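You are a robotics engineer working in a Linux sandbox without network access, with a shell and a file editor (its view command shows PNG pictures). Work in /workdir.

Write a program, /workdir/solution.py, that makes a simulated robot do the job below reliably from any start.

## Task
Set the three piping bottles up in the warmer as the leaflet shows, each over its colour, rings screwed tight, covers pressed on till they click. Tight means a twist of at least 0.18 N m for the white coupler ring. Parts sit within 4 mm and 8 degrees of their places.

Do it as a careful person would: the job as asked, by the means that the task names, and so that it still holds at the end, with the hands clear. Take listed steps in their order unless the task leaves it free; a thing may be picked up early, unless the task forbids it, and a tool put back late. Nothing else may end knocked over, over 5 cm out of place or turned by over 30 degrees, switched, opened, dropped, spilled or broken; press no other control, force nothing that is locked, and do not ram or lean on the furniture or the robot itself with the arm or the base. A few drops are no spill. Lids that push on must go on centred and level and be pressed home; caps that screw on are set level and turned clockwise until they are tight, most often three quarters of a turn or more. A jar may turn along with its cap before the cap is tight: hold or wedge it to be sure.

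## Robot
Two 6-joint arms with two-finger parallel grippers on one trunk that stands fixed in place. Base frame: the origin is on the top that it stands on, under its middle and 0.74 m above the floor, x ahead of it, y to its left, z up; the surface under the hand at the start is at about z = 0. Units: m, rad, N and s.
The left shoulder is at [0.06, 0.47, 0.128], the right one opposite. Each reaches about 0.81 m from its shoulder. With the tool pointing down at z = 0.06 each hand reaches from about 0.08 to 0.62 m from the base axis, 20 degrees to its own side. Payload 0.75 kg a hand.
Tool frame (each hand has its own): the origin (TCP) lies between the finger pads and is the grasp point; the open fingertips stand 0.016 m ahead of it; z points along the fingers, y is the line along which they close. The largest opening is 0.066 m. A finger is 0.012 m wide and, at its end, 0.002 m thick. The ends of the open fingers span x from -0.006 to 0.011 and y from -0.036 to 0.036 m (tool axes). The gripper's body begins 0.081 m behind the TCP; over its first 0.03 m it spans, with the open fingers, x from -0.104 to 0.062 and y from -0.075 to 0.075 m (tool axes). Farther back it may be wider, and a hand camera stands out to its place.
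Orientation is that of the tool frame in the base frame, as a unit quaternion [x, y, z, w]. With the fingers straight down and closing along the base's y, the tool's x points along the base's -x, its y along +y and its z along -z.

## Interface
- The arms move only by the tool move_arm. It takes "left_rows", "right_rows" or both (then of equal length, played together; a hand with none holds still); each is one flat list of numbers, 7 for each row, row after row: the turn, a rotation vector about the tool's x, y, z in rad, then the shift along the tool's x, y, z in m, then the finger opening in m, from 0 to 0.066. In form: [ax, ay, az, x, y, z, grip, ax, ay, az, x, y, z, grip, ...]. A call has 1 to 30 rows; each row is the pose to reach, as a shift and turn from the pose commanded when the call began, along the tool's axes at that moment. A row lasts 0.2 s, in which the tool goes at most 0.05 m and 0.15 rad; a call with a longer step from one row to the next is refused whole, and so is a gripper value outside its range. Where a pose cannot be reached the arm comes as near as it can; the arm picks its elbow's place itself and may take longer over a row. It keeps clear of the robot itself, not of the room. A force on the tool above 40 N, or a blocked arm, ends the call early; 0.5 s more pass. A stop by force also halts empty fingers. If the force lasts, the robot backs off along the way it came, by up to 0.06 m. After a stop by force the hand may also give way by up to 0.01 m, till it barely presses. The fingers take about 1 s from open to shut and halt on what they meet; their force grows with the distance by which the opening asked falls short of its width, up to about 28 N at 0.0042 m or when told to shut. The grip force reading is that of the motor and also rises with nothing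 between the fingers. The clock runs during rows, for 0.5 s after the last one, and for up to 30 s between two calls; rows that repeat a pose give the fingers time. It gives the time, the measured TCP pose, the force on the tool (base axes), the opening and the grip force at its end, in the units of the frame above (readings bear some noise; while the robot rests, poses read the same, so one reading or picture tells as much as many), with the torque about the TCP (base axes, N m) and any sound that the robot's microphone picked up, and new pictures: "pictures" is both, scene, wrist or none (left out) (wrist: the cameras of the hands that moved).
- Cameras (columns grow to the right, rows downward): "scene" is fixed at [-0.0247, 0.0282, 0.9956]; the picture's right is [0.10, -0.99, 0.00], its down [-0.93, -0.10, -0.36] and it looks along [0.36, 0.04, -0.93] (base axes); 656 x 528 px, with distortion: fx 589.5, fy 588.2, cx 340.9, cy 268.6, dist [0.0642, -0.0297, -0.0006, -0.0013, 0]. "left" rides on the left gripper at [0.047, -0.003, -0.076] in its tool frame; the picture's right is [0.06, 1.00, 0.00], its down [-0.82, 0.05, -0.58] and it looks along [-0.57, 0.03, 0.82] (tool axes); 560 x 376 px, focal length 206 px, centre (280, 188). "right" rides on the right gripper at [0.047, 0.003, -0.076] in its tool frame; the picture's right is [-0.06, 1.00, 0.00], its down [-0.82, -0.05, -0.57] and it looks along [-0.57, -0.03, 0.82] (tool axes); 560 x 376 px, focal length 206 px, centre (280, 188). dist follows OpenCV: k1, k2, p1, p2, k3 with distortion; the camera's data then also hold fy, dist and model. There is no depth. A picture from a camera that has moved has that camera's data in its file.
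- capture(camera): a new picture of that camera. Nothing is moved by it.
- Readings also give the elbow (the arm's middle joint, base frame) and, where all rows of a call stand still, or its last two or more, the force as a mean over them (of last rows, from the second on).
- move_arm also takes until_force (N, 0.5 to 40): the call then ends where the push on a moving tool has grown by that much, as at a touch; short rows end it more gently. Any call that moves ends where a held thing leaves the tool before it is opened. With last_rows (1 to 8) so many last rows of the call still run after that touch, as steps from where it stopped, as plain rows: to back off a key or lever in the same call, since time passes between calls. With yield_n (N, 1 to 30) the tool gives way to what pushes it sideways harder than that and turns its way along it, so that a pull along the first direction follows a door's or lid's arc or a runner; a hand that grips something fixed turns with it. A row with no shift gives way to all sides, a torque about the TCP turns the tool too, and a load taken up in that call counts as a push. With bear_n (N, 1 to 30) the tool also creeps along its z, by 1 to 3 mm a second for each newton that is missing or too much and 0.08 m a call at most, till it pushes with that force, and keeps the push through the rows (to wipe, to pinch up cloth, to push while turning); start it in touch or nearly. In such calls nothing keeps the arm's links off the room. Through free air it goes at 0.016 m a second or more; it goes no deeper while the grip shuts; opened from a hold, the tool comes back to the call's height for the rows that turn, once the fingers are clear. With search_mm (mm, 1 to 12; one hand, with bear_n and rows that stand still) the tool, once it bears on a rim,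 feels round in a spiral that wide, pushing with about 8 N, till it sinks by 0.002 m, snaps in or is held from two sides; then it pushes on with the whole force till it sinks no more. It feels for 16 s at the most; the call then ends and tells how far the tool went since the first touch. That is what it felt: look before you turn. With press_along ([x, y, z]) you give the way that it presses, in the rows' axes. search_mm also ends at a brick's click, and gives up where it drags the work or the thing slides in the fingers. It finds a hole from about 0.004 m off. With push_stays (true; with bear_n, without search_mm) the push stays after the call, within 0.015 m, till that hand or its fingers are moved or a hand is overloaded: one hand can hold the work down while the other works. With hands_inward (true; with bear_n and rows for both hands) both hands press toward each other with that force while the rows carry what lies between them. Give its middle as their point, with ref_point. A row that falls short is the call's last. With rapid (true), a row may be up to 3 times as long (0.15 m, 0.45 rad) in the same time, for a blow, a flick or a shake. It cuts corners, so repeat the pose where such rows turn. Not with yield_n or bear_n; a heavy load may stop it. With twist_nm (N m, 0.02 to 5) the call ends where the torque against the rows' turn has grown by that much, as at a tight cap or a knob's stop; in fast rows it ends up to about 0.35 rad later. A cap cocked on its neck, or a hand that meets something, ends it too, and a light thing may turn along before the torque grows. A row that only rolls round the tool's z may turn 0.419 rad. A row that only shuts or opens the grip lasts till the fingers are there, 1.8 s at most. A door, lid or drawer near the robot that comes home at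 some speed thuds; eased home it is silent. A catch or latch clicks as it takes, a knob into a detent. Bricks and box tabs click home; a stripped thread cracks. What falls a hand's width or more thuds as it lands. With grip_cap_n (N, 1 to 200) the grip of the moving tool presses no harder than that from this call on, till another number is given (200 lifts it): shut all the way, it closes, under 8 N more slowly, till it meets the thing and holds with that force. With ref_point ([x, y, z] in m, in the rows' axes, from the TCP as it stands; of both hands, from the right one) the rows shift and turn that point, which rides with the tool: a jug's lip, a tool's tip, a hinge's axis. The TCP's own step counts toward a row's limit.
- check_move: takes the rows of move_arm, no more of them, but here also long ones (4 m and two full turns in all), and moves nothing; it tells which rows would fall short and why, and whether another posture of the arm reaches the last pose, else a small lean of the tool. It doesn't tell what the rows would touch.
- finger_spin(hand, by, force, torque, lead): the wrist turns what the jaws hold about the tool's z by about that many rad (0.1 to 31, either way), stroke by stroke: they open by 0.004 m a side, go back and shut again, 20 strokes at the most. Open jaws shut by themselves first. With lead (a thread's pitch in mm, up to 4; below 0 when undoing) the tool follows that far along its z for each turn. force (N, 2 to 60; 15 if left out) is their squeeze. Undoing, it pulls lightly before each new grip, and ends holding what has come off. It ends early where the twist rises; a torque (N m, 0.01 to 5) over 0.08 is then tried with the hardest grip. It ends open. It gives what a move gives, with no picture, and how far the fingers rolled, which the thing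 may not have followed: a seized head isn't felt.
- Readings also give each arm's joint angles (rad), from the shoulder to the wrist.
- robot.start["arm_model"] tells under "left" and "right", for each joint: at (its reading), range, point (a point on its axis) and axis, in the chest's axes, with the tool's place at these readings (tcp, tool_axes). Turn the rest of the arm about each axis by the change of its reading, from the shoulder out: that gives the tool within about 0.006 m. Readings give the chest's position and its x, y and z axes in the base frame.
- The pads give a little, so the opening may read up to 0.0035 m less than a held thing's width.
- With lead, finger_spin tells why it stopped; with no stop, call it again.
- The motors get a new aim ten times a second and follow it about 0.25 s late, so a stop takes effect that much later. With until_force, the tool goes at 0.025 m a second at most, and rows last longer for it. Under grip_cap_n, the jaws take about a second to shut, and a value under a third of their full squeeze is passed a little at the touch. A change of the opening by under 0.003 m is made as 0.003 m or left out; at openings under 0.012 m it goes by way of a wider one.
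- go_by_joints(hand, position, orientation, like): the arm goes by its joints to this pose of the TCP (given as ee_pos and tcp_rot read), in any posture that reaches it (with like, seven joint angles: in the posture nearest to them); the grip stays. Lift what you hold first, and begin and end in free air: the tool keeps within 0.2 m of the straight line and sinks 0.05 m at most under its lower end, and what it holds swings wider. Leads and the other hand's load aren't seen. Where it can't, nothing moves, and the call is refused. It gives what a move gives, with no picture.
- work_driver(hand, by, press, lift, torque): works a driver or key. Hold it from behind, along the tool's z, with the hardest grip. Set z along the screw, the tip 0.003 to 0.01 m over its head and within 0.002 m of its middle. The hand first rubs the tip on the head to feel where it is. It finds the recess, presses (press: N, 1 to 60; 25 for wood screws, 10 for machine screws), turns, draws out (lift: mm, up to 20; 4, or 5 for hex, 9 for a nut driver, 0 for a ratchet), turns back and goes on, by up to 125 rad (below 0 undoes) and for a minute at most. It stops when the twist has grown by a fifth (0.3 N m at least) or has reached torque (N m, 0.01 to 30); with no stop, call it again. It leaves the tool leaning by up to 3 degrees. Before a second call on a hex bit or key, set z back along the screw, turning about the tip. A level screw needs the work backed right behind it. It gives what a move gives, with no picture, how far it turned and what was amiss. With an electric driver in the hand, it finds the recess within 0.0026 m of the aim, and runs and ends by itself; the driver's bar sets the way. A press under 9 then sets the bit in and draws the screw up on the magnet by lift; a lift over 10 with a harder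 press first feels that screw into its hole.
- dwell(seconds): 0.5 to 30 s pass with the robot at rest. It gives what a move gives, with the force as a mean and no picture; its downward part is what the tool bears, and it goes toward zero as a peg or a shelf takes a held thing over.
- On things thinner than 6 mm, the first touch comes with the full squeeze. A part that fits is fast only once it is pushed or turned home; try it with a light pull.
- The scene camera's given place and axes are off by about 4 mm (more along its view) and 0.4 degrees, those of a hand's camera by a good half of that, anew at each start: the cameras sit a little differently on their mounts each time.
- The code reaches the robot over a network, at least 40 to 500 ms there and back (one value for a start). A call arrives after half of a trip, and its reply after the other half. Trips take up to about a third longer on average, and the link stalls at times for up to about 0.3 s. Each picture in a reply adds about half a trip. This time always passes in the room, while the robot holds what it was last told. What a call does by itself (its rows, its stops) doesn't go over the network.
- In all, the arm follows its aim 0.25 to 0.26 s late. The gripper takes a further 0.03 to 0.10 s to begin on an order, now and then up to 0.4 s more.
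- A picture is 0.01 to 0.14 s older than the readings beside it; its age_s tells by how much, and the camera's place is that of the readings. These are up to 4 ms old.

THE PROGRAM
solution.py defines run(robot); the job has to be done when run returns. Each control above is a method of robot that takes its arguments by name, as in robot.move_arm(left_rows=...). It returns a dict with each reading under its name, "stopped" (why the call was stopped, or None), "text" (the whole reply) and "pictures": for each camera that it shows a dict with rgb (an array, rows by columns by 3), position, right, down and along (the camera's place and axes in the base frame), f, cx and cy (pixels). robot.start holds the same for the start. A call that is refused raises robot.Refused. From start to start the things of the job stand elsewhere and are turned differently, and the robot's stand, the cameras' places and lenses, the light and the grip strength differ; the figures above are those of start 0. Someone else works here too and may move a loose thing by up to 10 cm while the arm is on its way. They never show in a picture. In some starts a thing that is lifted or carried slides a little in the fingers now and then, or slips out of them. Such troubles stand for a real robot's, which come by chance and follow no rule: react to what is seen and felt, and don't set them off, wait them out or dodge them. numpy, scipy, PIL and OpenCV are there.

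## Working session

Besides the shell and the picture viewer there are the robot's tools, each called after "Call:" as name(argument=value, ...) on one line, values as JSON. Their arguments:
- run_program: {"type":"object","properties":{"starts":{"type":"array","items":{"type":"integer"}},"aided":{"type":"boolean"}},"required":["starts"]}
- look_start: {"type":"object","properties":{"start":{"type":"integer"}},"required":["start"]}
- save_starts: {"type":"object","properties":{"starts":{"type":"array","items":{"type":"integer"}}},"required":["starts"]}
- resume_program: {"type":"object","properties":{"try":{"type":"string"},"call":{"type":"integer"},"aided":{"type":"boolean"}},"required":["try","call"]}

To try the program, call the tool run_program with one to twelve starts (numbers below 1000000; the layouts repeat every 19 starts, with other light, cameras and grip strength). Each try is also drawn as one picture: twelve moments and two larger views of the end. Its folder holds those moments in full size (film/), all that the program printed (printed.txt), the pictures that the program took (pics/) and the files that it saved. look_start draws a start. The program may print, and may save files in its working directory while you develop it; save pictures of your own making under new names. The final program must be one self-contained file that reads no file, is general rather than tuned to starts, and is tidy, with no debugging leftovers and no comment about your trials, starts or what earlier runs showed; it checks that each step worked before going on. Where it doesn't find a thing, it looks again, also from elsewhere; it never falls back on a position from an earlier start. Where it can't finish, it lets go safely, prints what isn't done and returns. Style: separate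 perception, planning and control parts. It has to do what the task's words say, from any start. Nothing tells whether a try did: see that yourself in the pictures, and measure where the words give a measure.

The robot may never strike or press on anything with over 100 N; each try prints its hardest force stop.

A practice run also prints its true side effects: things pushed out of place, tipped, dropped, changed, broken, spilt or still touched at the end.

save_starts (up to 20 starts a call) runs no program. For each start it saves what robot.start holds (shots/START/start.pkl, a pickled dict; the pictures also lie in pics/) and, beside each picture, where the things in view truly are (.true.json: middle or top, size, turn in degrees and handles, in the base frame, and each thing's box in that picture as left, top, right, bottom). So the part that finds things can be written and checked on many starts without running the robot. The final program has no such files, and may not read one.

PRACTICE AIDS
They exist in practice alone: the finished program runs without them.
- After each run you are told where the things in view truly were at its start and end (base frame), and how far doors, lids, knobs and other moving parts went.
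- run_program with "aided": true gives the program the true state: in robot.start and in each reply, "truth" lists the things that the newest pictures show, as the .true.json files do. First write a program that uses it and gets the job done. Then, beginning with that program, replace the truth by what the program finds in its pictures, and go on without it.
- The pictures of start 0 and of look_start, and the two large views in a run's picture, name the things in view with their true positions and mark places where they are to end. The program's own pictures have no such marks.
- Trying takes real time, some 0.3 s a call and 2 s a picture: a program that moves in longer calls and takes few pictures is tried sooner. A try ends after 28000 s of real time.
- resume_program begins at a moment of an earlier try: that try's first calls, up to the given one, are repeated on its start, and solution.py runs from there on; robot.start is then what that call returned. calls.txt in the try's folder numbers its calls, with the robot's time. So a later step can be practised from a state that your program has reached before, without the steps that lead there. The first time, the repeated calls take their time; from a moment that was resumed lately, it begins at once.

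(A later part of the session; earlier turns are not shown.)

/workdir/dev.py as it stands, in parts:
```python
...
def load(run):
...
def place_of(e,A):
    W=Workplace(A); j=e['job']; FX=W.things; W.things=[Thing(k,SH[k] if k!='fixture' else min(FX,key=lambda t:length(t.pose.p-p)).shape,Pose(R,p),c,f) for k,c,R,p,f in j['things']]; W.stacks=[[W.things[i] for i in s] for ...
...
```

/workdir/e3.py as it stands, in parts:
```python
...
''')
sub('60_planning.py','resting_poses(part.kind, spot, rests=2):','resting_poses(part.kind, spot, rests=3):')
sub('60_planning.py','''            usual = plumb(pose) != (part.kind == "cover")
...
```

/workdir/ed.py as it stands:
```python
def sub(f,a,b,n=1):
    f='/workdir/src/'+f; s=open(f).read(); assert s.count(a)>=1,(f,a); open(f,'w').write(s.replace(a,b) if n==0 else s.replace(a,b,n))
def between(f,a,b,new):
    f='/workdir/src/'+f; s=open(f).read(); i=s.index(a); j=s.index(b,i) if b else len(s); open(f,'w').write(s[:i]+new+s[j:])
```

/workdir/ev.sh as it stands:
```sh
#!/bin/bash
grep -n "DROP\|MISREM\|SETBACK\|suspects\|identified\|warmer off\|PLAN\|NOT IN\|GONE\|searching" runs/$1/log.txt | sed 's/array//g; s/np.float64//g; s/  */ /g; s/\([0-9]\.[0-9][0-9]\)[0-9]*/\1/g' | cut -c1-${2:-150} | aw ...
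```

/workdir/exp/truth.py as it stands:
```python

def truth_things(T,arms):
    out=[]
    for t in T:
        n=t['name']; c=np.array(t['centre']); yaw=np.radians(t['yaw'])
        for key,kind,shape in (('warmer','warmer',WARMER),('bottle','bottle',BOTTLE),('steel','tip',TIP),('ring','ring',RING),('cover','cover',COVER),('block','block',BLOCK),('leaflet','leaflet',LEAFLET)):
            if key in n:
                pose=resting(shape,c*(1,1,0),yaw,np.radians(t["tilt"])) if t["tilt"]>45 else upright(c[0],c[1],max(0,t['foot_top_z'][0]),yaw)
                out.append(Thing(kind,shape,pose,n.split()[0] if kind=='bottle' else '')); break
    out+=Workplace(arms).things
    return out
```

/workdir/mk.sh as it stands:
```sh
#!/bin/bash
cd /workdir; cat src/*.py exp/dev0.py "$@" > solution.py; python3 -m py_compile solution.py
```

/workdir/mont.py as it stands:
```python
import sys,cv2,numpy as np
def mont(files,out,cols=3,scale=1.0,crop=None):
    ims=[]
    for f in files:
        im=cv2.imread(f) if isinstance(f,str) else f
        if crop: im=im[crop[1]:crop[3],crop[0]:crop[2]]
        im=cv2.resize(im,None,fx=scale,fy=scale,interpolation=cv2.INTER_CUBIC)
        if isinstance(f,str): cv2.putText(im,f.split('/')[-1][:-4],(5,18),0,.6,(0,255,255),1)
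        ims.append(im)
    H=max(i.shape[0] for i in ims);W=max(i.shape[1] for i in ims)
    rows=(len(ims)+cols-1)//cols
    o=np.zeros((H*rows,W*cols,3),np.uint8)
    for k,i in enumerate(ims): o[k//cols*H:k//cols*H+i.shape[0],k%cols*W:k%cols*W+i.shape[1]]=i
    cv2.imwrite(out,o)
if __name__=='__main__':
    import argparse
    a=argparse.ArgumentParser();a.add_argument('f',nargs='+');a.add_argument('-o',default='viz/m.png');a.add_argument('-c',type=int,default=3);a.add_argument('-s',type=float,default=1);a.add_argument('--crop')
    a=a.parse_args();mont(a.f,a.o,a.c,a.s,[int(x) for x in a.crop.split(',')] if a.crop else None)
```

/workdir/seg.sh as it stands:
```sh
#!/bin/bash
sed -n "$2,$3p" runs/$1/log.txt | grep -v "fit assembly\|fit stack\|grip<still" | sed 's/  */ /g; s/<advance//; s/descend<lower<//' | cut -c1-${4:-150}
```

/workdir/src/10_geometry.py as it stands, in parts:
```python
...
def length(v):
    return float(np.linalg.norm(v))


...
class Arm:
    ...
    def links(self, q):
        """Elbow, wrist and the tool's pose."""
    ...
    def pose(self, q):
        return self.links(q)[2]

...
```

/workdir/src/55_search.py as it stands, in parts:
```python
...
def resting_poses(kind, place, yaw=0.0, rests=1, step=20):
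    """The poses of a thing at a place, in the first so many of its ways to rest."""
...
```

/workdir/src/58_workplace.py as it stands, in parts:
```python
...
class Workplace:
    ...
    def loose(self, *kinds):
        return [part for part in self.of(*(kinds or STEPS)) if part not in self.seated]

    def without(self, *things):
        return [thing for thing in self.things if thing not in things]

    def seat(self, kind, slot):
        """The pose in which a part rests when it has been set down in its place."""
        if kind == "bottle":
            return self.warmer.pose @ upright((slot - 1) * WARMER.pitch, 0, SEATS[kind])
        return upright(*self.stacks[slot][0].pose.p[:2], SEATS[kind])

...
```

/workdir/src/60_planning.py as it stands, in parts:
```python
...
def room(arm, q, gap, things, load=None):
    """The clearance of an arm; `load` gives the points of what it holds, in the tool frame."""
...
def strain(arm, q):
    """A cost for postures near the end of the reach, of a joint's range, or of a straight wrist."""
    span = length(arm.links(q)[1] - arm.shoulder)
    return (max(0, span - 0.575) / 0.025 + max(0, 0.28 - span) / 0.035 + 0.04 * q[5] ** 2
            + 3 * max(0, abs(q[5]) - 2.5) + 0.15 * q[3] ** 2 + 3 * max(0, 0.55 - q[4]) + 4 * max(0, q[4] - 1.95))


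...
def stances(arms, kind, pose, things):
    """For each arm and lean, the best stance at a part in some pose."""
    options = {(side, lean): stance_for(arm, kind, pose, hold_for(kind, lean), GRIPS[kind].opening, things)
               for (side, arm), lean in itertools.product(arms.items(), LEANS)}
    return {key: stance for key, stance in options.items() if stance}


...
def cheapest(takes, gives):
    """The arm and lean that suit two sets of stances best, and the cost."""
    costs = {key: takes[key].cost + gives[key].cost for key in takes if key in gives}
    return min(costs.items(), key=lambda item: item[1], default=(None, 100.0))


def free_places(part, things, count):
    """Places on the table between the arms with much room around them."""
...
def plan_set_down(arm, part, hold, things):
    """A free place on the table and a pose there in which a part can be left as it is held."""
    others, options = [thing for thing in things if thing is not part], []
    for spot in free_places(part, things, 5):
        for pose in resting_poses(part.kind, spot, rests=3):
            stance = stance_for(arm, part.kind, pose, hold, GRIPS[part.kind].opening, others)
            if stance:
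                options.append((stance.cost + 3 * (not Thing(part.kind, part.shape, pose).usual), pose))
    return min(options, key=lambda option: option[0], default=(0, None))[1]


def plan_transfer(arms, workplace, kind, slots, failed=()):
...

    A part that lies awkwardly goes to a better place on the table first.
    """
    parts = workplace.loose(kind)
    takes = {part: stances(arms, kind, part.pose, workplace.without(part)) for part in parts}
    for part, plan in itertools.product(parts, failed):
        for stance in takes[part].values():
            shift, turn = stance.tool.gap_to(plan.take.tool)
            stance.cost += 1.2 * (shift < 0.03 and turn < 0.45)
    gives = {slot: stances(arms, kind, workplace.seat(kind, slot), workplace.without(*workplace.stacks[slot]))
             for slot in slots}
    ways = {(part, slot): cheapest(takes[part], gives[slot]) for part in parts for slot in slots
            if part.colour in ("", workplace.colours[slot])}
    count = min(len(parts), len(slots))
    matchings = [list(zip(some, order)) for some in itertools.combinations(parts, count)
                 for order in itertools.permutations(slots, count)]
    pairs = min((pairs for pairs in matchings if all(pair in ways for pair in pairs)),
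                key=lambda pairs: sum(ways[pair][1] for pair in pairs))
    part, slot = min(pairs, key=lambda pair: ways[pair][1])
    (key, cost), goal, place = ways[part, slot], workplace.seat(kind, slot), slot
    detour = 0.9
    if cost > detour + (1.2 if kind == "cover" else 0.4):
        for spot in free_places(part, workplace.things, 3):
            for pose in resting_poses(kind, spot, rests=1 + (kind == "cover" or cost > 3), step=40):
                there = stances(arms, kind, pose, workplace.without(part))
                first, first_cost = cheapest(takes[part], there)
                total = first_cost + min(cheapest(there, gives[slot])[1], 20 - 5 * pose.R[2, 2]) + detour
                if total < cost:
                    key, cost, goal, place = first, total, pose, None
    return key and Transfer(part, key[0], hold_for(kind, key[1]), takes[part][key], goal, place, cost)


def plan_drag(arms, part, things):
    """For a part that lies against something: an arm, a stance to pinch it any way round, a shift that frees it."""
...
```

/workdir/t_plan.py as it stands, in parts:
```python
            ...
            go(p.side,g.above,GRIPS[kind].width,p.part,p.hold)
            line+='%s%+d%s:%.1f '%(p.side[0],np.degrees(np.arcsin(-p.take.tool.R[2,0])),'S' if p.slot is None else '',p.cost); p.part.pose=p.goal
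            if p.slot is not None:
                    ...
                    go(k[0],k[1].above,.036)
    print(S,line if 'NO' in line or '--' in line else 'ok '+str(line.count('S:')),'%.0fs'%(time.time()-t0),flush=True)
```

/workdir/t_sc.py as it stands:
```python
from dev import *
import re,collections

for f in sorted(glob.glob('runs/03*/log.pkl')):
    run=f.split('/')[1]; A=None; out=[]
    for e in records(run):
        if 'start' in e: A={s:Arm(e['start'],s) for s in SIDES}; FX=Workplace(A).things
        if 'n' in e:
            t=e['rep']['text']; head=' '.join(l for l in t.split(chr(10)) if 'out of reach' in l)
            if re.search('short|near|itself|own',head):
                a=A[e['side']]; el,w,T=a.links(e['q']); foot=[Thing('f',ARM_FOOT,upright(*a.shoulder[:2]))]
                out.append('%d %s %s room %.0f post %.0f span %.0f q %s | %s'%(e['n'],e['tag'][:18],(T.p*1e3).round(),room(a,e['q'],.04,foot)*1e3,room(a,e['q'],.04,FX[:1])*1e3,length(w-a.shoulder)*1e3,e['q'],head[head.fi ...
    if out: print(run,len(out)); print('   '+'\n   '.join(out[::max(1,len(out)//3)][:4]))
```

```bash
cd /workdir && for s in 1002 1006 1021 1025; do echo == $s; ./ev.sh 031_start$s 140 | grep -v "PLAN.*slot [012] cost 0" | head -32; done; sed -i "s#runs/02\*/#runs/03*/#" t_sc.py; python3 t_sc.py | cut -c1-220
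```

```text
== 1002
433: searching; score was 0.09
551: searching; score was 0.12
659:PLAN cover [ 219.8 -160.2 8.4] left slot 2 cost 1.5 lean 25
737:PLAN cover [ 255.3 -223.1 8.8] right slot 0 cost 1.5 lean 35
809:PLAN cover [ 198.5 -404.3 9.3] right slot None cost 6.8 lean -12
831:SETBACK the fingers did not get around the cover 
837:PLAN cover [ 197.1 -405. 6.7] right slot None cost 23.2 lean -35
862:PLAN cover [ 225. -114. 9.8] right slot None cost 3.7 lean -0
886:PLAN cover [ 225. -114. 9.8] right slot 1 cost 1.6 lean 25
== 1006
223: searching; score was 0.5
284:SETBACK the fingers did not take the tip 
295: suspects tip (([403., -46., 0.]), 1.7) (([339., 162., 46.]), 0.64) (([282., 75., 46.]), 0.5) (([277., 151., 46.]), 0.49) (([291., -63.,
299: identified ('tip', ([404.3, -42.9, 21.6]), (0.41)) 0.8
300:PLAN tip [404.3 -42.9 21.6] right slot None cost 1.5 lean -12
703:PLAN cover [ 255.3 -309.7 9.6] right slot 0 cost 1.3 lean -35
708:PLAN cover [ 438. -413.2 9.5] right slot 2 cost 1.5 lean 25
712:PLAN cover [ 440.3 -412.2 10. ] right slot 0 cost 1.3 lean -35
784:PLAN cover [ 254.7 -310.3 8.2] right slot 2 cost 2.1 lean 25
856:PLAN cover [ 210.5 -124.3 8.3] right slot None cost 2.4 lean 12
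881:PLAN cover [ 225. -114. 9.8] left slot 1 cost 1.3 lean 35
== 1021
498:SETBACK the ring was lost from sight 
503: GONE [('ring', ([388.7, 145.2, 6.1]))]
728:PLAN cover [ 217.9 -159.4 8.4] left slot 2 cost 1.4 lean 25
802:PLAN cover [ 255.5 -224.3 8.4] right slot 0 cost 1.5 lean 35
873:PLAN cover [ 196. -404.3 9.6] right slot None cost 7.3 lean -25
897:PLAN cover [309. -72. 9.8] right slot 1 cost 3.0 lean 25
== 1025
647:PLAN cover [ 255.7 -308.5 9.4] right slot 0 cost 1.3 lean -35
652:PLAN cover [ 438.4 -411.5 9.2] right slot 2 cost 1.5 lean 25
656:PLAN cover [ 440.9 -412. 9.3] right slot 0 cost 1.3 lean -35
728:PLAN cover [ 255. -308.9 7.6] right slot 2 cost 2.1 lean 25
801:PLAN cover [ 211.3 -122.7 7.7] right slot None cost 2.5 lean 12
805:PLAN cover [ 211.6 -121.5 4.9] right slot 1 cost 2.8 lean 25
809:PLAN cover [ 212.3 -121.2 8.6] left slot None cost 3.6 lean 12
834:PLAN cover [ 225. -114. 9.8] left slot 1 cost 1.3 lean 35
031_start1002 5
   346 descend<close_in<t [ 199. -402.   37.] room 10 post 60 span 214 q [ 0.61 -0.32  2.61 -0.14  1.02 -0.54] | (row 1: the arm would meet the robot's body; short by 0.004 m and 0.0 rad)
   347 descend<close_in<t [ 198. -402.   37.] room 9 post 60 span 214 q [ 0.61 -0.32  2.62 -0.14  1.02 -0.54] | (row 2: the arm would meet the robot's body; short by 0.006 m and 0.0 rad)
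   348 descend<close_in<t [ 198. -402.   37.] room 9 post 60 span 214 q [ 0.61 -0.32  2.62 -0.14  1.03 -0.53] | (row 2: the arm would meet the robot's body; short by 0.006 m and 0.0 rad)
   349 descend<close_in<t [ 198. -402.   37.] room 9 post 60 span 214 q [ 0.62 -0.32  2.62 -0.14  1.03 -0.53] | (row 2: the arm would meet the robot's body; short by 0.005 m and 0.0 rad)
```

```bash
cd /workdir && ./seg.sh 031_start1002 809 862 150 | grep -v "fit held\|fit cover\| miss\|grip<" ; cat > t_14.py <<'EOF'
from dev import *
L,A=load('031_start1002'); e=L[340]; W=place_of(e,A); part=W.loose('cover')[0]; print(part.centre,part.pose.R[:,2])
oth=W.without(part)
for (s,lean),st in sorted(stances(A,'cover',part.pose,oth).items()):
    a=A[s]; print(s,round(np.degrees(lean)),'cost %.1f'%st.cost,st.q,'span %.0f/%.0f'%tuple(length(a.links(q)[1]-a.shoulder)*1e3 for q in (st.q,st.above)),'room %.0f'%(room(a,st.q,st.gap,oth)*1e3),'strain %.1f'%strain(a,st.above))
print(plan_drag(A,part,oth))
EOF
python3 t_14.py
```

```text
PLAN cover [ 198.5 -404.3 9.3] right slot None cost 6.8 lean -12
344 go<approach<take r t=840 [ 199.2 -398.5 75.5] F [1.3, 1.2, -0.1] Tz -0.06 gap 0.04 | cover [ 199 -405 10] y-110.0 t90
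 fit recognised cover 0.82 n=0 [-1.2 -0.8 -2.7] [ 0.1 -0. 2.5]
 ends [0.8, 0.71]
345 descend<close_in<take r t=843 [ 198.3 -402.6 41. ] F [1.3, -0.7, 2.3] Tz -0.03 gap 0.04 | cover [ 199 -405 10] y-110.0 t90
346 descend<close_in<take r t=844 [ 198.8 -401.6 37.4] F [0.5, 0.0, 2.7] Tz -0.03 gap 0.04 | cover [ 199 -405 10] y-110.0 t90
347 descend<close_in<take r t=846 [ 198.2 -402.4 36.8] F [2.1, 1.2, -0.2] Tz -0.04 gap 0.04 | cover [ 199 -405 10] y-110.0 t90
348 descend<close_in<take r t=847 [ 197.5 -402.4 37.2] F [1.7, 1.1, 1.3] Tz -0.03 gap 0.04 | cover [ 199 -405 10] y-110.0 t90
349 descend<close_in<take r t=848 [ 197.6 -401.6 37.1] F [2.5, 1.5, 0.9] Tz -0.01 gap 0.04 | cover [ 199 -405 10] y-110.0 t90
350 descend<close_in<take r t=850 [ 197.2 -401.8 36.9] F [1.9, 0.7, 0.7] Tz -0.03 gap 0.04 | cover [ 199 -405 10] y-110.0 t90
SETBACK the fingers did not get around the cover 
355 glide<rise<clear_hands r t=857 [ 194.5 -404.8 178.7] F [0.1, 0.9, -2.3] Tz -0.01 gap 0.056 
PLAN cover [ 197.1 -405. 6.7] right slot None cost 23.2 lean -35
356 go<approach<take r t=863 [ 200.8 -398.9 73.7] F [0.8, 0.5, 2.3] Tz -0.04 gap 0.04 | cover [ 199 -405 10] y-110.0 t90
 fit recognised cover 0.84 n=0 [-0.1 -0.3 1.4] [ 60.7 169.4 0.1]
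 ends [0.84, 0.77]
357 descend<close_in<take r t=865 [ 199.7 -397.2 40.3] F [0.4, 0.6, 2.2] Tz -0.08 gap 0.04 | cover [ 199 -405 10] y-110.0 t90
358 descend<close_in<take r t=867 [ 199.1 -397.4 16.2] F [0.4, 1.1, 2.3] Tz -0.04 gap 0.04 | cover [ 199 -405 10] y-110.0 t90
361 glide<rise<pick_up r t=872 [ 198.1 -397.8 70.8] F [0.2, 0.5, -3.7] Tz 0.0 gap 0.0184 | cover [ 198 -404 65] y124.0 t90
 hold vs plan [ 0.8 -0.1 -0.4] [ 0. -0. -0.]
362 go<approach<carry r t=876 [ 232.6 -116.7 69.1] F [1.3, 0.8, 1.3] Tz 0.08 gap 0.0184 | cover [ 228 -113 62] y141.0 t91
363 glide<put_on_table<bring r t=879 [ 231.3 -116.3 27.9] F [0.9, 0.5, 1.3] Tz 0.04 gap 0.0184 
364 glide<put_on_table<bring r t=881 [ 232.3 -116.2 17.6] F [-0.2, -0.9, 5.9] Tz 0.1 gap 0.0184 
367 glide<rise<put_on_table r t=885 [ 233.8 -117. 73.5] F [0.5, 1.0, -2.3] Tz -0.1 gap 0.0356 
PLAN cover [ 225. -114. 9.8] right slot None cost 3.7 lean -0
[ 0.2  -0.4   0.01] [-0.37 -0.93  0.  ]
right -125 cost 0.4 [ 0.77  0.07  2.44 -0.25  1.21 -0.26] span 262/279 room 26 strain 0.0
right -115 cost 0.7 [ 0.72 -0.07  2.53 -0.22  1.09 -0.33] span 239/261 room 27 strain 0.5
right -102 cost 3.1 [ 0.61 -0.25  2.63 -0.14  0.94 -0.49] span 209/237 room 13 strain 1.2
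right 125 cost 2.8 [ 0.77  0.04  2.46 -0.26  1.22  2.87] span 259/276 room 17 strain 1.4
right 135 cost 2.0 [ 0.81  0.19  2.37 -0.28  1.34  2.93] span 281/292 room 28 strain 1.5
right 145 cost 3.5 [ 0.84  0.32  2.3  -0.29  1.46  2.97] span 301/307 room 16 strain 1.6
('right', Stance(tool=Pose(R=array([[-0.71, -0.5 , -0.49],
       [-0.41,  0.87, -0.28],
       [ 0.56,  0.  , -0.83]]), p=array([ 0.21, -0.4 ,  0.02])), gap=np.float64(0.03992241755438869), q=array([ 0.48,  0.11,  2.36, -0.02,  1.27, -0.03]), above=array([ 0.48, -0.04,  2.3 , -0.02,  1.48, -0.03]), cost=np.float64(0.2953562478030602)), array([0.03, 0.02, 0.  ]))
```

```bash
cd /workdir && cat > t_14.py <<'EOF'
from dev import *
L,A=load('031_start1002'); e=L[340]; W=place_of(e,A); part=W.loose('cover')[0]
oth=W.without(part); takes=stances(A,'cover',part.pose,oth); gives=stances(A,'cover',W.seat('cover',1),W.without(*W.stacks[1]))
print({(k[0][0],round(np.degrees(k[1]))):round(v.cost,1) for k,v in gives.items()})
for spot in free_places(part,W.things,9):
    t0=time.time(); out=[]
    for pose in resting_poses('cover',spot,rests=2,step=40):
        there=stances(A,'cover',pose,oth); f,fc=cheapest(takes,there); s,sc=cheapest(there,gives)
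        out.append((fc+sc,f and round(np.degrees(f[1])),fc,s and (s[0],round(np.degrees(s[1]))),sc))
    print(spot,min(out,key=lambda o:o[0]),'%.1fs'%(time.time()-t0))
EOF
python3 t_14.py | sed 's/np.float64//g; s/\(\.[0-9][0-9]\)[0-9]*/\1/g'
```

```text
{('l', 0): (0.0), ('l', 12): (0.0), ('l', -12): (0.1), ('l', 24): (0.1), ('l', -24): (0.2), ('l', 35): (0.3), ('l', -35): (0.4), ('l', 45): (0.5), ('l', -45): (0.6), ('l', 55): (1.1), ('l', -55): (1.2), ('l', 65): (1.7), ('l', -65): (1.7), ('r', 0): (0.2), ('r', 12): (0.0), ('r', -12): (0.1), ('r', 24): (0.1), ('r', -24): (0.3), ('r', 35): (0.3), ('r', -35): (0.5), ('r', 45): (0.6), ('r', -45): (0.7), ('r', 55): (1.0), ('r', -55): (1.0), ('r', 65): (1.4), ('r', -65): (1.3)}
[ 0.31 -0.07  0.  ] ((100.29), None, 100.0, ('right', -12), (0.29)) 2.1s
[ 0.23 -0.11  0.  ] ((5.90), -102, (4.25), ('right', -65), (1.64)) 1.9s
[0.2  0.12 0.  ] ((100.28), None, 100.0, ('left', 24), (0.28)) 2.1s
[0.39 0.05 0.  ] ((100.12), None, 100.0, ('left', 0), (0.12)) 1.5s
[0.29 0.16 0.  ] ((100.01), None, 100.0, ('left', 0), (0.01)) 1.5s
[ 0.41 -0.05  0.  ] ((2.58), -115, (1.13), ('left', -45), (1.44)) 1.2s
[ 0.31 -0.18  0.  ] ((2.25), -125, (0.79), ('right', -55), (1.46)) 1.1s
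[ 0.12 -0.13  0.  ] ((2.40), -115, (0.99), ('right', 55), (1.41)) 1.7s
[0.39 0.16 0.  ] ((100.00), None, 100.0, ('left', 0), (0.00)) 1.0s
```

```bash
cd /workdir && ./seg.sh 031_start1006 268 286 170; echo; ./seg.sh 031_start1021 488 506 170; echo; ./seg.sh 031_start1025 799 812 170;  ./seg.sh 031_start1025 646 658 170
```

```text
 fit snug tip 0.89 n=157 [-1.1 -0.2 -0.1] [-0.2 0.8 -0. ]
 fit free tip 0.85 n=158 [-1.2 -0.7 1. ] [ 1.6 -0. -0. ]
102 glide<rise<withdraw r t=298 [313.8 46.5 182.7] F [-4.1, -10.2, -3.7] Tz 0.06 gap 0.0356 
PLAN tip [417.9 -58.6 21.7] right slot 0 cost 0.9 lean 35
103 go<approach<take r t=303 [419.7 -61.4 84.1] F [-0.1, -1.3, 1.9] Tz 0.05 gap 0.0396 | tip [425 -60 21] y16.0 t0
 fit recognised tip 0.75 n=0 [-0.4 0.8 0.9] [0.3 0.1 0. ]
 fit tip 0.75 n=183 [ 0.2 -0.5 0.6] [0.5 0. 0. ]
 miss [32. 0.2 42.6]
104 descend<close_in<take r t=305 [418.9 -61. 55.2] F [1.5, 0.3, 2.2] Tz 0.08 gap 0.0396 | tip [425 -60 21] y16.0 t0
 fit tip 0.78 n=186 [ 0.3 -0. -0.5] [ 0.6 0.1 -0. ]
 miss [15.4 -0.6 19.6]
105 descend<close_in<take r t=308 [419.2 -61.5 30.5] F [0.2, 0.2, 2.7] Tz 0.09 gap 0.0396 | tip [425 -60 21] y16.0 t0
 fit tip 0.75 n=187 [0.1 0.2 0.5] [ 0.2 -0.1 0. ]
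 miss [ 0.7 -0.6 -0.9]
106 grip<pick_up<take r t=309 [419.3 -62. 28.3] F [4.0, 3.0, -1.0] Tz 0.06 gap 0.0396 
107 grip<pick_up<take r t=311 [419.3 -62. 28.3] F [0.9, 0.2, -1.1] Tz -0.01 gap 0.0 
SETBACK the fingers did not take the tip 
108 grip<clear_hands<recover r t=312 [419.3 -62. 28.3] F [-1.1, -0.6, -0.5] Tz -0.05 gap 0.0 
109 grip<clear_hands<recover r t=313 [419.3 -62. 28.3] F [-0.1, 0.4, -1.4] Tz -0.12 gap 0.0161 

 fit snug ring 0.83 n=133 [-0.6 -0.2 -0.2] [ 0.5 -0.2 0. ]
 fit free ring 0.83 n=131 [-0.6 -0.3 -0.3] [ 0.9 -0.6 0. ]
189 glide<rise<withdraw l t=431 [218.3 8.3 166.3] F [0.0, -3.1, -2.3] Tz 0.0 gap 0.0558 
PLAN ring [389.3 142.9 7.4] left slot 2 cost 0.0 lean -0
190 go<approach<take l t=436 [390.1 141.3 75. ] F [0.6, -0.8, 2.2] Tz -0.02 gap 0.0558 | ring [392 145 8] y-135.0 t0
 fit recognised ring 0.92 n=0 [-0.6 2.3 -1.3] [-0.1 0.1 0. ]
 fit ring 0.93 n=153 [ 0. -0. -0.2] [-0. 0.2 0. ]
 miss [ 0.5 2.5 55.4]
191 descend<close_in<take l t=438 [388.9 142.2 43.2] F [0.1, -1.1, 3.4] Tz -0.03 gap 0.0558 | ring [406 212 8] y-133.0 t0
 fit ring 0.02 n=155 [-1.8 0.1 -0.6] [0. 0. 0.]
SETBACK the ring was lost from sight 
192 glide<rise<clear_hands l t=440 [389.3 141.9 168.4] F [1.0, -0.9, -2.4] Tz -0.01 gap 0.0558 
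PLAN ring [ 162.1 -188.9 5.7] right slot 0 cost 0.0 lean 0
193 park<go<approach l t=446 [161.2 732.3 268.7] F [1.4, 4.1, 1.5] Tz 0.04 gap 0.0558 
194 go<approach<take r t=450 [ 163.8 -194.2 65.7] F [0.9, 0.7, 2.4] Tz -0.03 gap 0.0555 | ring [ 165 -186 8] y12.0 t0
 GONE [('ring', array([388.7, 145.2, 6.1]))]
 found ring 1/1 ('', [403, 210, 8], 0.5)
 fit recognised ring 0.94 n=0 [0.7 2.9 0.2] [-0.2 0.3 -0. ]
 fit ring 0.94 n=151 [ 0.1 0. -0.2] [ 0. 0. -0.]

 fit free cover 0.81 n=90 [-0.1 -0.5 -1.8] [ 1.2 -0.4 -0. ]
337 glide<rise<withdraw r t=728 [323.3 -20.8 217.7] F [-4.4, -8.2, -3.9] Tz 0.0 gap 0.0 
PLAN cover [ 211.3 -122.7 7.7] right slot None cost 2.5 lean 12
338 go<approach<take r t=734 [ 212.7 -119.3 76.7] F [1.3, 1.0, 2.0] Tz 0.02 gap 0.0399 | cover [ 219 -124 10] y72.0 t90
 fit recognised cover 0.77 n=0 [ 0.2 0.8 -1.8] [ -0.3 -0.7 -179.6]
 ends [0.81, 0.77]
PLAN cover [ 211.6 -121.5 4.9] right slot 1 cost 2.8 lean 25
339 go<approach<take r t=740 [ 210. -126.4 73.4] F [1.8, 3.9, -1.1] Tz 0.03 gap 0.0399 | cover [ 219 -124 10] y72.0 t90
 fit recognised cover 0.90 n=0 [0.6 0.1 3.8] [ 0.2 0.6 -179.9]
 ends [0.9, 0.7]
PLAN cover [ 212.3 -121.2 8.6] left slot None cost 3.6 lean 12
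340 park<go<approach r t=749 [ 157.6 -730.7 270.9] F [0.9, 0.5, -3.4] Tz -0.02 gap 0.0399 
341 go<approach<take l t=755 [ 214.2 -112.4 50.8] F [-2.5, 7.9, 0.2] Tz 0.02 gap 0.0399 | cover [ 219 -124 10] y72.0 t90
 fit recognised cover 0.88 n=0 [-0.9 -1.7 1.8] [ 56.7 170.8 0.1]
275 glide<rise<withdraw l t=607 [315. 47. 163.9] F [0.3, -0.5, -2.2] Tz -0.01 gap 0.0556 
PLAN cover [ 255.7 -308.5 9.4] right slot 0 cost 1.3 lean -35
276 park<go<approach l t=612 [157.7 730.7 267.6] F [0.4, 3.7, 2.8] Tz 0.0 gap 0.0556 
277 go<approach<take r t=616 [ 251.8 -306.3 65. ] F [0.1, 1.4, 2.3] Tz -0.05 gap 0.0395 | cover [ 261 -311 10] y-75.0 t90
 fit recognised cover 0.68 n=0 [-0.7 -0.4 -1.3] [ -0. 0. 179.1]
 ends [0.7, 0.65]
PLAN cover [ 438.4 -411.5 9.2] right slot 2 cost 1.5 lean 25
278 go<approach<take r t=621 [ 432.8 -411.3 73.3] F [0.4, 0.1, 1.8] Tz 0.08 gap 0.0395 | cover [ 444 -414 10] y24.0 t90
 fit recognised cover 0.76 n=0 [ 2.4 -0.6 0.2] [ -0.4 -0.2 179.7]
 ends [0.77, 0.7]
PLAN cover [ 440.9 -412. 9.3] right slot 0 cost 1.3 lean -35
279 go<approach<take r t=625 [ 452.1 -408.2 72. ] F [1.3, -0.1, 2.3] Tz 0.02 gap 0.0395 | cover [ 444 -414 10] y24.0 t90
 fit recognised cover 0.81 n=0 [-2.6 0.3 -3. ] [164.3 73.5 -0.1]
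```

```bash
cd /workdir && python3 - <<'EOF'
from ed import *
sub('60_planning.py','''        for spot in free_places(part, workplace.things, 3):
''','''        for number, spot in enumerate(free_places(part, workplace.things, 10)):
            if number >= 3 and cost < 3.3:
                break
''')
sub('60_planning.py','for spot in free_places(part, things, 5):','for spot in free_places(part, things, 8):')
sub('60_planning.py','stance.cost += 1.2 * (shift < 0.03 and turn < 0.45)','stance.cost += (shift < 0.03) * max(0, 1.5 - 3 * turn)')
EOF
sed -i "s/else 'ok '+str(line.count('S:'))/else 'ok %d max %.1f'%(line.count('S:'),max(map(float,__import__('re').findall(r':([\\\\d.]+)',line))))/" t_plan.py; (python3 t_plan.py 0 > /tmp/p0 & python3 t_plan.py 1 > /tmp/p1; wait; cat /tmp/p0 /tmp/p1 | tr '\n' ';'); ./mk.sh
```

```text
0 ok 0 max 1.5 23s;2 ok 1 max 1.8 21s;4 ok 0 max 2.2 23s;6 ok 0 max 1.8 16s;8 ok 2 max 2.5 23s;10 ok 0 max 1.5 13s;12 ok 2 max 1.3 21s;14 ok 1 max 3.3 41s;16 ok 0 max 2.0 23s;18 ok 1 max 2.7 26s;1 ok 1 max 3.0 27s;3 ok 1 max 3.8 36s;5 ok 2 max 2.5 39s;7 ok 2 max 2.3 22s;9 ok 0 max 1.5 26s;11 ok 1 max 2.9 34s;13 ok 1 max 5.7 29s;15 ok 1 max 3.2 37s;17 ok 2 max 2.7 20s;
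```

```bash
cd /workdir && sed -e "s/^for S in range.*/for S in map(int,sys.argv[1:]):/" -e "s/print(S,line if.*/print(S,line,flush=True)/" -e "s/; p.part.pose=p.goal/; line+=('<%s span %.0f room %.0f q %s> '%((p.part.centre*1e3).round(),length(A[p.side].links(p.take.q)[1]-A[p.side].shoulder)*1e3,room(A[p.side],p.take.q,p.take.gap,W.without(p.part))*1e3,p.take.q) if p.cost>2.8 else ''); p.part.pose=p.goal/" t_plan.py > t_plan2.py; (python3 t_plan2.py 13 3 1 > /tmp/p0 & python3 t_plan2.py 14 15 11 > /tmp/p1; wait; cat /tmp/p0 /tmp/p1)
```

```text
13 | l+0:0.1 l+0:0.1 l+24:0.6 | r+0:0.0 r+12:0.1 r+24:0.3 | r-24:0.4 (r-0/160) | r+24:1.5 (r-0) r+24:1.6 (l8) r-35S:5.7 <[ 402. -111.   10.] span 403 room 11 q [0.64 0.41 1.88 0.86 0.55 1.71]> r+35:1.5 (l8) 
3 | l+0:0.1 l+12:0.3 l+12:0.4 | l+24:0.6 r+35:0.7 r+35:0.8 | l+0:0.0 (l-0/160) l-24:0.5 (l8/160) r+34:0.9 (l8/160) | r-35:1.3 (l-0) r+24:1.6 (l-0) r+12S:3.8 <[443. -10.  10.] span 584 room 21 q [ 0.94  0.95  0.74 -0.19  1.36  1.11]> l+45:1.3 (l-0) 
1 | l+0:0.1 l+0:0.1 l+0:0.3 | l+0:0.0 l+24:0.3 r+24:0.3 | l+0:0.0 (l-0/160) r+24:0.3 (l-0/160) l+35:0.8 (l-0/160) | r+24:2.3 (l-0) r+45:1.7 (l-0) r+0S:3.0 <[ 467. -157.   10.] span 519 room 21 q [ 0.66  0.66  1.28  0.    1.21 -2.16]> l+24:1.4 (l-0) 
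14 | l+0:0.1 l+0:0.2 r+12:0.3 | r+0:0.0 r-11:0.2 r-24:0.5 | l+0:0.0 (l-0/160) r+0:0.0 (r8/160) r+0:0.0 (l-0/160) | l+24:1.4 (l8) r+35:1.5 (r-0) r-35S:3.3 <[ 199. -405.   10.] span 260 room 27 q [ 0.78  0.06  2.45 -0.26  1.21 -0.27]> r+35:1.5 (l-0) 
15 | l+0:0.1 l+11:0.3 l+24:0.7 | r+12:0.1 l-12:0.3 r+23:0.4 | r+12:0.1 (l-0/160) r+24:0.3 (l-0/160) r+24:0.7 (l16/100) | r-24:1.5 (l24) r+35:1.5 (l8) l-24S:3.2 <[179.   3.  10.] span 567 room 25 q [-1.4   0.89  0.92  0.18  1.73  0.43]> l-35:1.5 (l16) 
11 | l+0:0.1 l+0:0.1 l+0:0.1 | r+12:0.1 l-12:0.2 r+24:0.7 | l+0:0.0 (l-0/160) r+12:0.2 (l-0/160) r+24:0.6 (l-0/160) | r-35:1.4 (l-0) r+35:2.2 (l8) r-24S:2.9 <[ 302. -101.   10.] span 375 room 35 q [ 1.12  0.29  2.   -0.52  0.57 -2.05]> l+45:1.3 (l-0) 
```

Call:
run_program(starts=[1008,1009,1010,1011,1012,1013,1014,1040], aided=true)

```text
start 1008: the program ran to its end; ended at 896 s after 401 calls; force stops 0; side effects: none; picture: runs/032_start1008/film.png
truly, at the start (base frame, m): melt warmer middle [0.339, 0.139, 0.023], turned -137.0 degrees; orange piping bottle middle [0.287, 0.364, 0.046], turned 109.0 degrees; steel piping tip middle [0.328, -0.078, 0.021], turned 69.0 degrees; green piping bottle middle [0.527, 0.315, 0.046], turned 63.0 degrees; steel piping tip middle [0.184, 0.03, 0.021], turned 151.0 degrees; purple piping bottle middle [0.135, 0.161, 0.046], turned 125.0 degrees; steel piping tip middle [0.478, -0.234, 0.021], turned 107.0 degrees; white coupler ring middle [0.242, -0.043, 0.008], turned -56.0 degrees; black tip cover middle [0.147, -0.064, 0.01], turned -48.0 degrees; white coupler ring middle [0.283, -0.178, 0.008], turned 65.0 degrees; black tip cover middle [0.467, -0.156, 0.01], turned 162.0 degrees; white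 coupler ring middle [0.408, -0.344, 0.008], turned 168.0 degrees; black tip cover middle [0.275, -0.25, 0.01], turned -142.0 degrees; nozzle block middle [0.41, -0.16, 0.007], turned -90.0 degrees; leaflet middle [0.626, -0.005, 0.133], turned -93.0 degrees
truly, at the end (base frame, m): melt warmer middle [0.339, 0.139, 0.023], turned -137.0 degrees; orange piping bottle middle [0.394, 0.19, 0.06], turned 41.0 degrees; steel piping tip middle [0.339, 0.139, 0.119], turned 81.0 degrees; green piping bottle middle [0.339, 0.139, 0.06], turned -49.0 degrees; steel piping tip middle [0.394, 0.19, 0.119], turned 165.0 degrees; purple piping bottle middle [0.285, 0.087, 0.06], turned 132.0 degrees; steel piping tip middle [0.285, 0.087, 0.119], turned 164.0 degrees; white coupler ring middle [0.394, 0.19, 0.102], turned -10.0 degrees; black tip cover middle [0.339, 0.139, 0.132], turned -140.0 degrees; white coupler ring middle [0.339, 0.139, 0.102], turned 80.0 degrees; black tip cover middle [0.285, 0.087, 0.132], turned -159.0 degrees; white coupler ring middle [0.285, 0.087, 0.102], turned -160.0 degrees; black tip cover middle [0.394, 0.19, 0.132], turned 62.0 degrees
All three bottles are set up.

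start 1009: the program ran to its end; ended at 943 s after 393 calls; force stops 0; side effects: none; picture: runs/032_start1009/film.png
truly, at the start (base frame, m): melt warmer middle [0.234, 0.254, 0.023], turned 97.0 degrees; orange piping bottle middle [0.449, 0.151, 0.046], turned -159.0 degrees; green piping bottle middle [0.344, 0.16, 0.046], turned -164.0 degrees; steel piping tip middle [0.217, 0.063, 0.021], turned 43.0 degrees; purple piping bottle middle [0.075, 0.176, 0.046], turned 111.0 degrees; steel piping tip middle [0.201, -0.08, 0.021], turned -113.0 degrees; white coupler ring middle [0.492, -0.258, 0.008], turned -41.0 degrees; black tip cover middle [0.309, -0.002, 0.01], turned 58.0 degrees; white coupler ring middle [0.215, -0.245, 0.008], turned -100.0 degrees; black tip cover middle [0.206, -0.359, 0.01], turned -46.0 degrees; white coupler ring middle [0.111, -0.078, 0.008], turned -97.0 degrees; black tip cover middle [0.142, 0.012, 0.01], turned -42.0 degrees; nozzle block middle [0.36, -0.21, 0.007], turned -90.0 degrees; leaflet middle [0.625, 0.135, 0.133], turned -83.0 degrees
truly, at the end (base frame, m): melt warmer middle [0.234, 0.254, 0.023], turned 97.0 degrees; orange piping bottle middle [0.243, 0.179, 0.06], turned -176.0 degrees; steel piping tip middle [0.243, 0.179, 0.119], turned -60.0 degrees; green piping bottle middle [0.235, 0.255, 0.06], turned -173.0 degrees; steel piping tip middle [0.235, 0.255, 0.119], turned 77.0 degrees; purple piping bottle middle [0.226, 0.328, 0.06], turned 94.0 degrees; white coupler ring middle [0.243, 0.179, 0.102], turned -99.0 degrees; black tip cover middle [0.226, 0.328, 0.132], turned 45.0 degrees; white coupler ring middle [0.235, 0.255, 0.102], turned -126.0 degrees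; black tip cover middle [0.243, 0.179, 0.132], turned -120.0 degrees; white coupler ring middle [0.226, 0.328, 0.102], turned -92.0 degrees; black tip cover middle [0.235, 0.255, 0.132], turned 31.0 degrees
All three bottles are set up.

start 1010: the program ran to its end; ended at 935 s after 402 calls; force stops 0; side effects: none; picture: runs/032_start1010/film.png
truly, at the start (base frame, m): melt warmer middle [0.262, 0.115, 0.023], turned 162.0 degrees; orange piping bottle middle [0.358, 0.26, 0.046], turned 154.0 degrees; steel piping tip middle [0.288, -0.315, 0.021], turned -35.0 degrees; green piping bottle middle [0.342, -0.04, 0.046], turned -38.0 degrees; steel piping tip middle [0.516, -0.148, 0.021], turned -45.0 degrees; purple piping bottle middle [0.485, 0.087, 0.046], turned 91.0 degrees; steel piping tip middle [0.403, -0.081, 0.021], turned -6.0 degrees; white coupler ring middle [0.296, -0.246, 0.008], turned -116.0 degrees; black tip cover middle [0.222, -0.152, 0.01], turned -112.0 degrees; white coupler ring middle [0.219, -0.055, 0.008], turned -157.0 degrees; black tip cover middle [0.443, -0.01, 0.01], turned 172.0 degrees; white coupler ring middle [0.076, -0.079, 0.008], turned 68.0 degrees; black tip cover middle [0.32, -0.177, 0.01], turned 32.0 degrees; nozzle block middle [0.41, -0.21, 0.007], turned -90.0 degrees; leaflet middle [0.646, 0.14, 0.133], turned -98.0 degrees
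truly, at the end (base frame, m): melt warmer middle [0.262, 0.115, 0.023], turned 162.0 degrees; orange piping bottle middle [0.333, 0.093, 0.06], turned 160.0 degrees; steel piping tip middle [0.19, 0.138, 0.119], turned -87.0 degrees; green piping bottle middle [0.262, 0.115, 0.06], turned -20.0 degrees; steel piping tip middle [0.334, 0.092, 0.119], turned -3.0 degrees; purple piping bottle middle [0.19, 0.138, 0.06], turned -17.0 degrees; steel piping tip middle [0.262, 0.115, 0.119], turned -8.0 degrees; white coupler ring middle [0.262, 0.115, 0.102], turned -70.0 degrees; black tip cover middle [0.334, 0.092, 0.132], turned -66.0 degrees; white coupler ring middle [0.333, 0.093, 0.102], turned -155.0 degrees; black tip cover middle [0.262, 0.115, 0.132], turned -73.0 degrees; white coupler ring middle [0.19, 0.138, 0.102], turned 164.0 degrees; black tip cover middle [0.19, 0.138, 0.132], turned -118.0 degrees
All three bottles are set up.

start 1011: the program ran to its end; ended at 765 s after 359 calls; force stops 0; side effects: none; picture: runs/032_start1011/film.png
truly, at the start (base frame, m): melt warmer middle [0.253, 0.228, 0.023], turned 178.0 degrees; orange piping bottle middle [0.506, 0.353, 0.046], turned -11.0 degrees; steel piping tip middle [0.235, 0.065, 0.021], turned -152.0 degrees; green piping bottle middle [0.263, 0.369, 0.046], turned 117.0 degrees; steel piping tip middle [0.31, 0.081, 0.021], turned 82.0 degrees; purple piping bottle middle [0.27, -0.016, 0.046], turned 44.0 degrees; steel piping tip middle [0.228, -0.145, 0.021], turned -150.0 degrees; white coupler ring middle [0.47, 0.112, 0.008], turned -61.0 degrees; black tip cover middle [0.47, -0.176, 0.01], turned -7.0 degrees; white coupler ring middle [0.37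, -0.026, 0.008], turned 117.0 degrees; black tip cover middle [0.163, -0.276, 0.01], turned 100.0 degrees; white coupler ring middle [0.089, -0.04, 0.008], turned 17.0 degrees; black tip cover middle [0.173, 0.018, 0.01], turned 16.0 degrees; nozzle block middle [0.36, -0.16, 0.007], turned -90.0 degrees; leaflet middle [0.653, 0.176, 0.133], turned -90.0 degrees; stoneware mixing bowl middle [0.63, 0.65, 0.063], turned -90.0 degrees
truly, at the end (base frame, m): melt warmer middle [0.253, 0.228, 0.023], turned 178.0 degrees; orange piping bottle middle [0.328, 0.225, 0.06], turned -95.0 degrees; green piping bottle middle [0.254, 0.228, 0.06], turned 178.0 degrees; steel piping tip middle [0.254, 0.228, 0.119], turned 94.0 degrees; purple piping bottle middle [0.178, 0.231, 0.06], turned -6.0 degrees; steel piping tip middle [0.178, 0.231, 0.119], turned -136.0 degrees; white coupler ring middle [0.254, 0.228, 0.102], turned -45.0 degrees; black tip cover middle [0.254, 0.228, 0.132], turned -84.0 degrees; white coupler ring middle [0.178, 0.231, 0.102], turned 104.0 degrees; black tip cover middle [0.178, 0.231, 0.132], turned -121.0 degrees; white coupler ring middle [0.328, 0.225, 0.102], turned -12.0 degrees; black tip cover middle [0.328, 0.225, 0.132], turned -106.0 degrees
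All three bottles are set up.

start 1012: the program ran to its end; ended at 1236 s after 479 calls; force stops 0; side effects: none; picture: runs/032_start1012/film.png
truly, at the start (base frame, m): melt warmer middle [0.322, 0.076, 0.023], turned -74.0 degrees; orange piping bottle middle [0.196, 0.153, 0.046], turned -47.0 degrees; steel piping tip middle [0.084, -0.082, 0.021], turned 156.0 degrees; green piping bottle middle [0.436, -0.087, 0.046], turned 88.0 degrees; steel piping tip middle [0.297, -0.347, 0.021], turned 2.0 degrees; purple piping bottle middle [0.193, 0.264, 0.046], turned -153.0 degrees; steel piping tip middle [0.11, 0.04, 0.021], turned 0.0 degrees; white coupler ring middle [0.217, -0.285, 0.008], turned -97.0 degrees; black tip cover middle [0.082, 0.09, 0.01], turned 152.0 degrees; white coupler ring middle [0.296, -0.191, 0.008], turned -54.0 degrees; black tip cover middle [0.157, -0.143, 0.01], turned -116.0 degrees; white coupler ring middle [0.475, -0.297, 0.008], turned 15.0 degrees; black tip cover middle [0.129, -0.264, 0.01], turned -81.0 degrees; nozzle block middle [0.36, -0.21, 0.007], turned -90.0 degrees; leaflet middle [0.629, 0.189, 0.133], turned -90.0 degrees
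truly, at the end (base frame, m): melt warmer middle [0.322, 0.076, 0.023], turned -74.0 degrees; orange piping bottle middle [0.301, 0.148, 0.06], turned -76.0 degrees; steel piping tip middle [0.322, 0.076, 0.119], turned 108.0 degrees; green piping bottle middle [0.322, 0.076, 0.06], turned 15.0 degrees; purple piping bottle middle [0.343, 0.004, 0.06], turned -164.0 degrees; steel piping tip middle [0.301, 0.148, 0.119], turned -37.0 degrees; white coupler ring middle [0.343, 0.004, 0.102], turned 174.0 degrees; black tip cover middle [0.301, 0.148, 0.132], turned 34.0 degrees; white coupler ring middle [0.301, 0.148, 0.102], turned 39.0 degrees; black tip cover middle [0.343, 0.004, 0.132], turned -55.0 degrees; white coupler ring middle [0.322, 0.076, 0.102], turned 63.0 degrees; black tip cover middle [0.322, 0.076, 0.132], turned 155.0 degrees
Setback: the right arm was stopped: stopped in row 5 (right hand): the held thing left the tool; the commanded pose is now the measured one
Setback: the tip is no longer where it was
All three bottles are set up.

start 1013: the program ran to its end; ended at 890 s after 374 calls; force stops 0; side effects: none; picture: runs/032_start1013/film.png
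truly, at the start (base frame, m): melt warmer middle [0.401, 0.149, 0.023], turned 173.0 degrees; orange piping bottle middle [0.259, 0.472, 0.046], turned 20.0 degrees; steel piping tip middle [0.252, -0.095, 0.021], turned 83.0 degrees; green piping bottle middle [0.234, 0.324, 0.046], turned 27.0 degrees; steel piping tip middle [0.22, 0.106, 0.021], turned 37.0 degrees; purple piping bottle middle [0.21, 0.188, 0.046], turned -37.0 degrees; steel piping tip middle [0.319, -0.367, 0.021], turned -129.0 degrees; white coupler ring middle [0.509, -0.141, 0.008], turned 65.0 degrees; black tip cover middle [0.219, 0.043, 0.01], turned 164.0 degrees; white coupler ring middle [0.333, 0.018, 0.008], turned 121.0 degrees; black tip cover middle [0.334, -0.095, 0.01], turned -56.0 degrees; white coupler ring middle [0.17, -0.009, 0.008], turned -159.0 degrees; black tip cover middle [0.257, -0.289, 0.01], turned 36.0 degrees; nozzle block middle [0.41, -0.16, 0.007], turned -90.0 degrees; leaflet middle [0.713, 0.13, 0.133], turned -90.0 degrees
truly, at the end (base frame, m): melt warmer middle [0.401, 0.149, 0.023], turned 173.0 degrees; orange piping bottle middle [0.475, 0.138, 0.06], turned -8.0 degrees; green piping bottle middle [0.401, 0.148, 0.06], turned 80.0 degrees; purple piping bottle middle [0.327, 0.158, 0.06], turned -9.0 degrees; steel piping tip middle [0.327, 0.158, 0.119], turned 171.0 degrees; white coupler ring middle [0.327, 0.158, 0.102], turned -10.0 degrees; black tip cover middle [0.475, 0.138, 0.132], turned 61.0 degrees; white coupler ring middle [0.401, 0.148, 0.102], turned 137.0 degrees; black tip cover middle [0.327, 0.158, 0.132], turned -150.0 degrees; white coupler ring middle [0.475, 0.138, 0.102], turned -140.0 degrees; black tip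 cover middle [0.401, 0.148, 0.132], turned -71.0 degrees
All three bottles are set up.

start 1014: the program ran to its end; ended at 822 s after 378 calls; force stops 0; side effects: none; picture: runs/032_start1014/film.png
truly, at the start (base frame, m): melt warmer middle [0.263, 0.192, 0.023], turned -171.0 degrees; orange piping bottle middle [0.383, 0.373, 0.046], turned -164.0 degrees; steel piping tip middle [0.252, -0.168, 0.021], turned 46.0 degrees; green piping bottle middle [0.273, -0.013, 0.046], turned -136.0 degrees; steel piping tip middle [0.245, -0.221, 0.021], turned -59.0 degrees; purple piping bottle middle [0.139, 0.051, 0.046], turned -20.0 degrees; steel piping tip middle [0.308, -0.191, 0.021], turned -24.0 degrees; white coupler ring middle [0.569, -0.176, 0.008], turned -172.0 degrees; black tip cover middle [0.363, 0.029, 0.01], turned -39.0 degrees; white coupler ring middle [0.226, 0.076, 0.008], turned -102.0 degrees; black tip cover middle [0.224, -0.277, 0.01], turned -58.0 degrees; white coupler ring middle [0.176, -0.145, 0.008], turned 72.0 degrees; black tip cover middle [0.458, -0.275, 0.01], turned 112.0 degrees; nozzle block middle [0.41, -0.16, 0.007], turned -90.0 degrees; leaflet middle [0.566, 0.181, 0.133], turned -88.0 degrees
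truly, at the end (base frame, m): melt warmer middle [0.263, 0.191, 0.023], turned -171.0 degrees; orange piping bottle middle [0.337, 0.202, 0.06], turned -172.0 degrees; steel piping tip middle [0.263, 0.191, 0.119], turned 58.0 degrees; green piping bottle middle [0.263, 0.191, 0.06], turned -174.0 degrees; steel piping tip middle [0.337, 0.203, 0.119], turned -48.0 degrees; purple piping bottle middle [0.189, 0.18, 0.06], turned 5.0 degrees; steel piping tip middle [0.189, 0.18, 0.119], turned 17.0 degrees; white coupler ring middle [0.189, 0.18, 0.102], turned -155.0 degrees; black tip cover middle [0.337, 0.203, 0.132], turned 90.0 degrees; white coupler ring middle [0.337, 0.202, 0.102], turned -83.0 degrees; black tip cover middle [0.263, 0.191, 0.132], turned -77.0 degrees; white coupler ring middle [0.263, 0.191, 0.102], turned 57.0 degrees; black tip cover middle [0.189, 0.18, 0.132], turned -59.0 degrees
All three bottles are set up.

start 1040: the program ran to its end; ended at 856 s after 388 calls; force stops 0; side effects: none; picture: runs/032_start1040/film.png
truly, at the start (base frame, m): melt warmer middle [0.222, 0.01, 0.023], turned 16.0 degrees; orange piping bottle middle [0.303, 0.163, 0.046], turned 151.0 degrees; steel piping tip middle [0.069, -0.3, 0.021], turned -15.0 degrees; green piping bottle middle [0.271, 0.299, 0.046], turned -132.0 degrees; steel piping tip middle [0.284, -0.289, 0.021], turned 66.0 degrees; purple piping bottle middle [0.301, -0.154, 0.046], turned -42.0 degrees; steel piping tip middle [0.191, -0.102, 0.021], turned 106.0 degrees; white coupler ring middle [0.392, 0.145, 0.008], turned -135.0 degrees; black tip cover middle [0.258, -0.222, 0.01], turned -34.0 degrees; white coupler ring middle [0.427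, -0.13, 0.008], turned -60.0 degrees; black tip cover middle [0.199, -0.404, 0.01], turned -110.0 degrees; white coupler ring middle [0.165, -0.186, 0.008], turned 12.0 degrees; black tip cover middle [0.221, -0.159, 0.01], turned 107.0 degrees; nozzle block middle [0.41, -0.26, 0.007], turned -90.0 degrees; leaflet middle [0.654, -0.049, 0.133], turned -96.0 degrees
truly, at the end (base frame, m): melt warmer middle [0.222, 0.01, 0.023], turned 16.0 degrees; orange piping bottle middle [0.15, -0.009, 0.06], turned -167.0 degrees; steel piping tip middle [0.151, -0.01, 0.119], turned -152.0 degrees; green piping bottle middle [0.223, 0.01, 0.06], turned -164.0 degrees; steel piping tip middle [0.223, 0.01, 0.119], turned 94.0 degrees; purple piping bottle middle [0.294, 0.03, 0.06], turned -77.0 degrees; steel piping tip middle [0.294, 0.03, 0.119], turned 72.0 degrees; white coupler ring middle [0.294, 0.03, 0.102], turned -148.0 degrees; black tip cover middle [0.151, -0.01, 0.132], turned -43.0 degrees; white coupler ring middle [0.223, 0.01, 0.102], turned -55.0 degrees; black tip cover middle [0.223, 0.01, 0.132], turned -122.0 degrees; white coupler ring middle [0.15, -0.009, 0.102], turned 12.0 degrees; black tip cover middle [0.294, 0.03, 0.132], turned 30.0 degrees
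All three bottles are set up.
```

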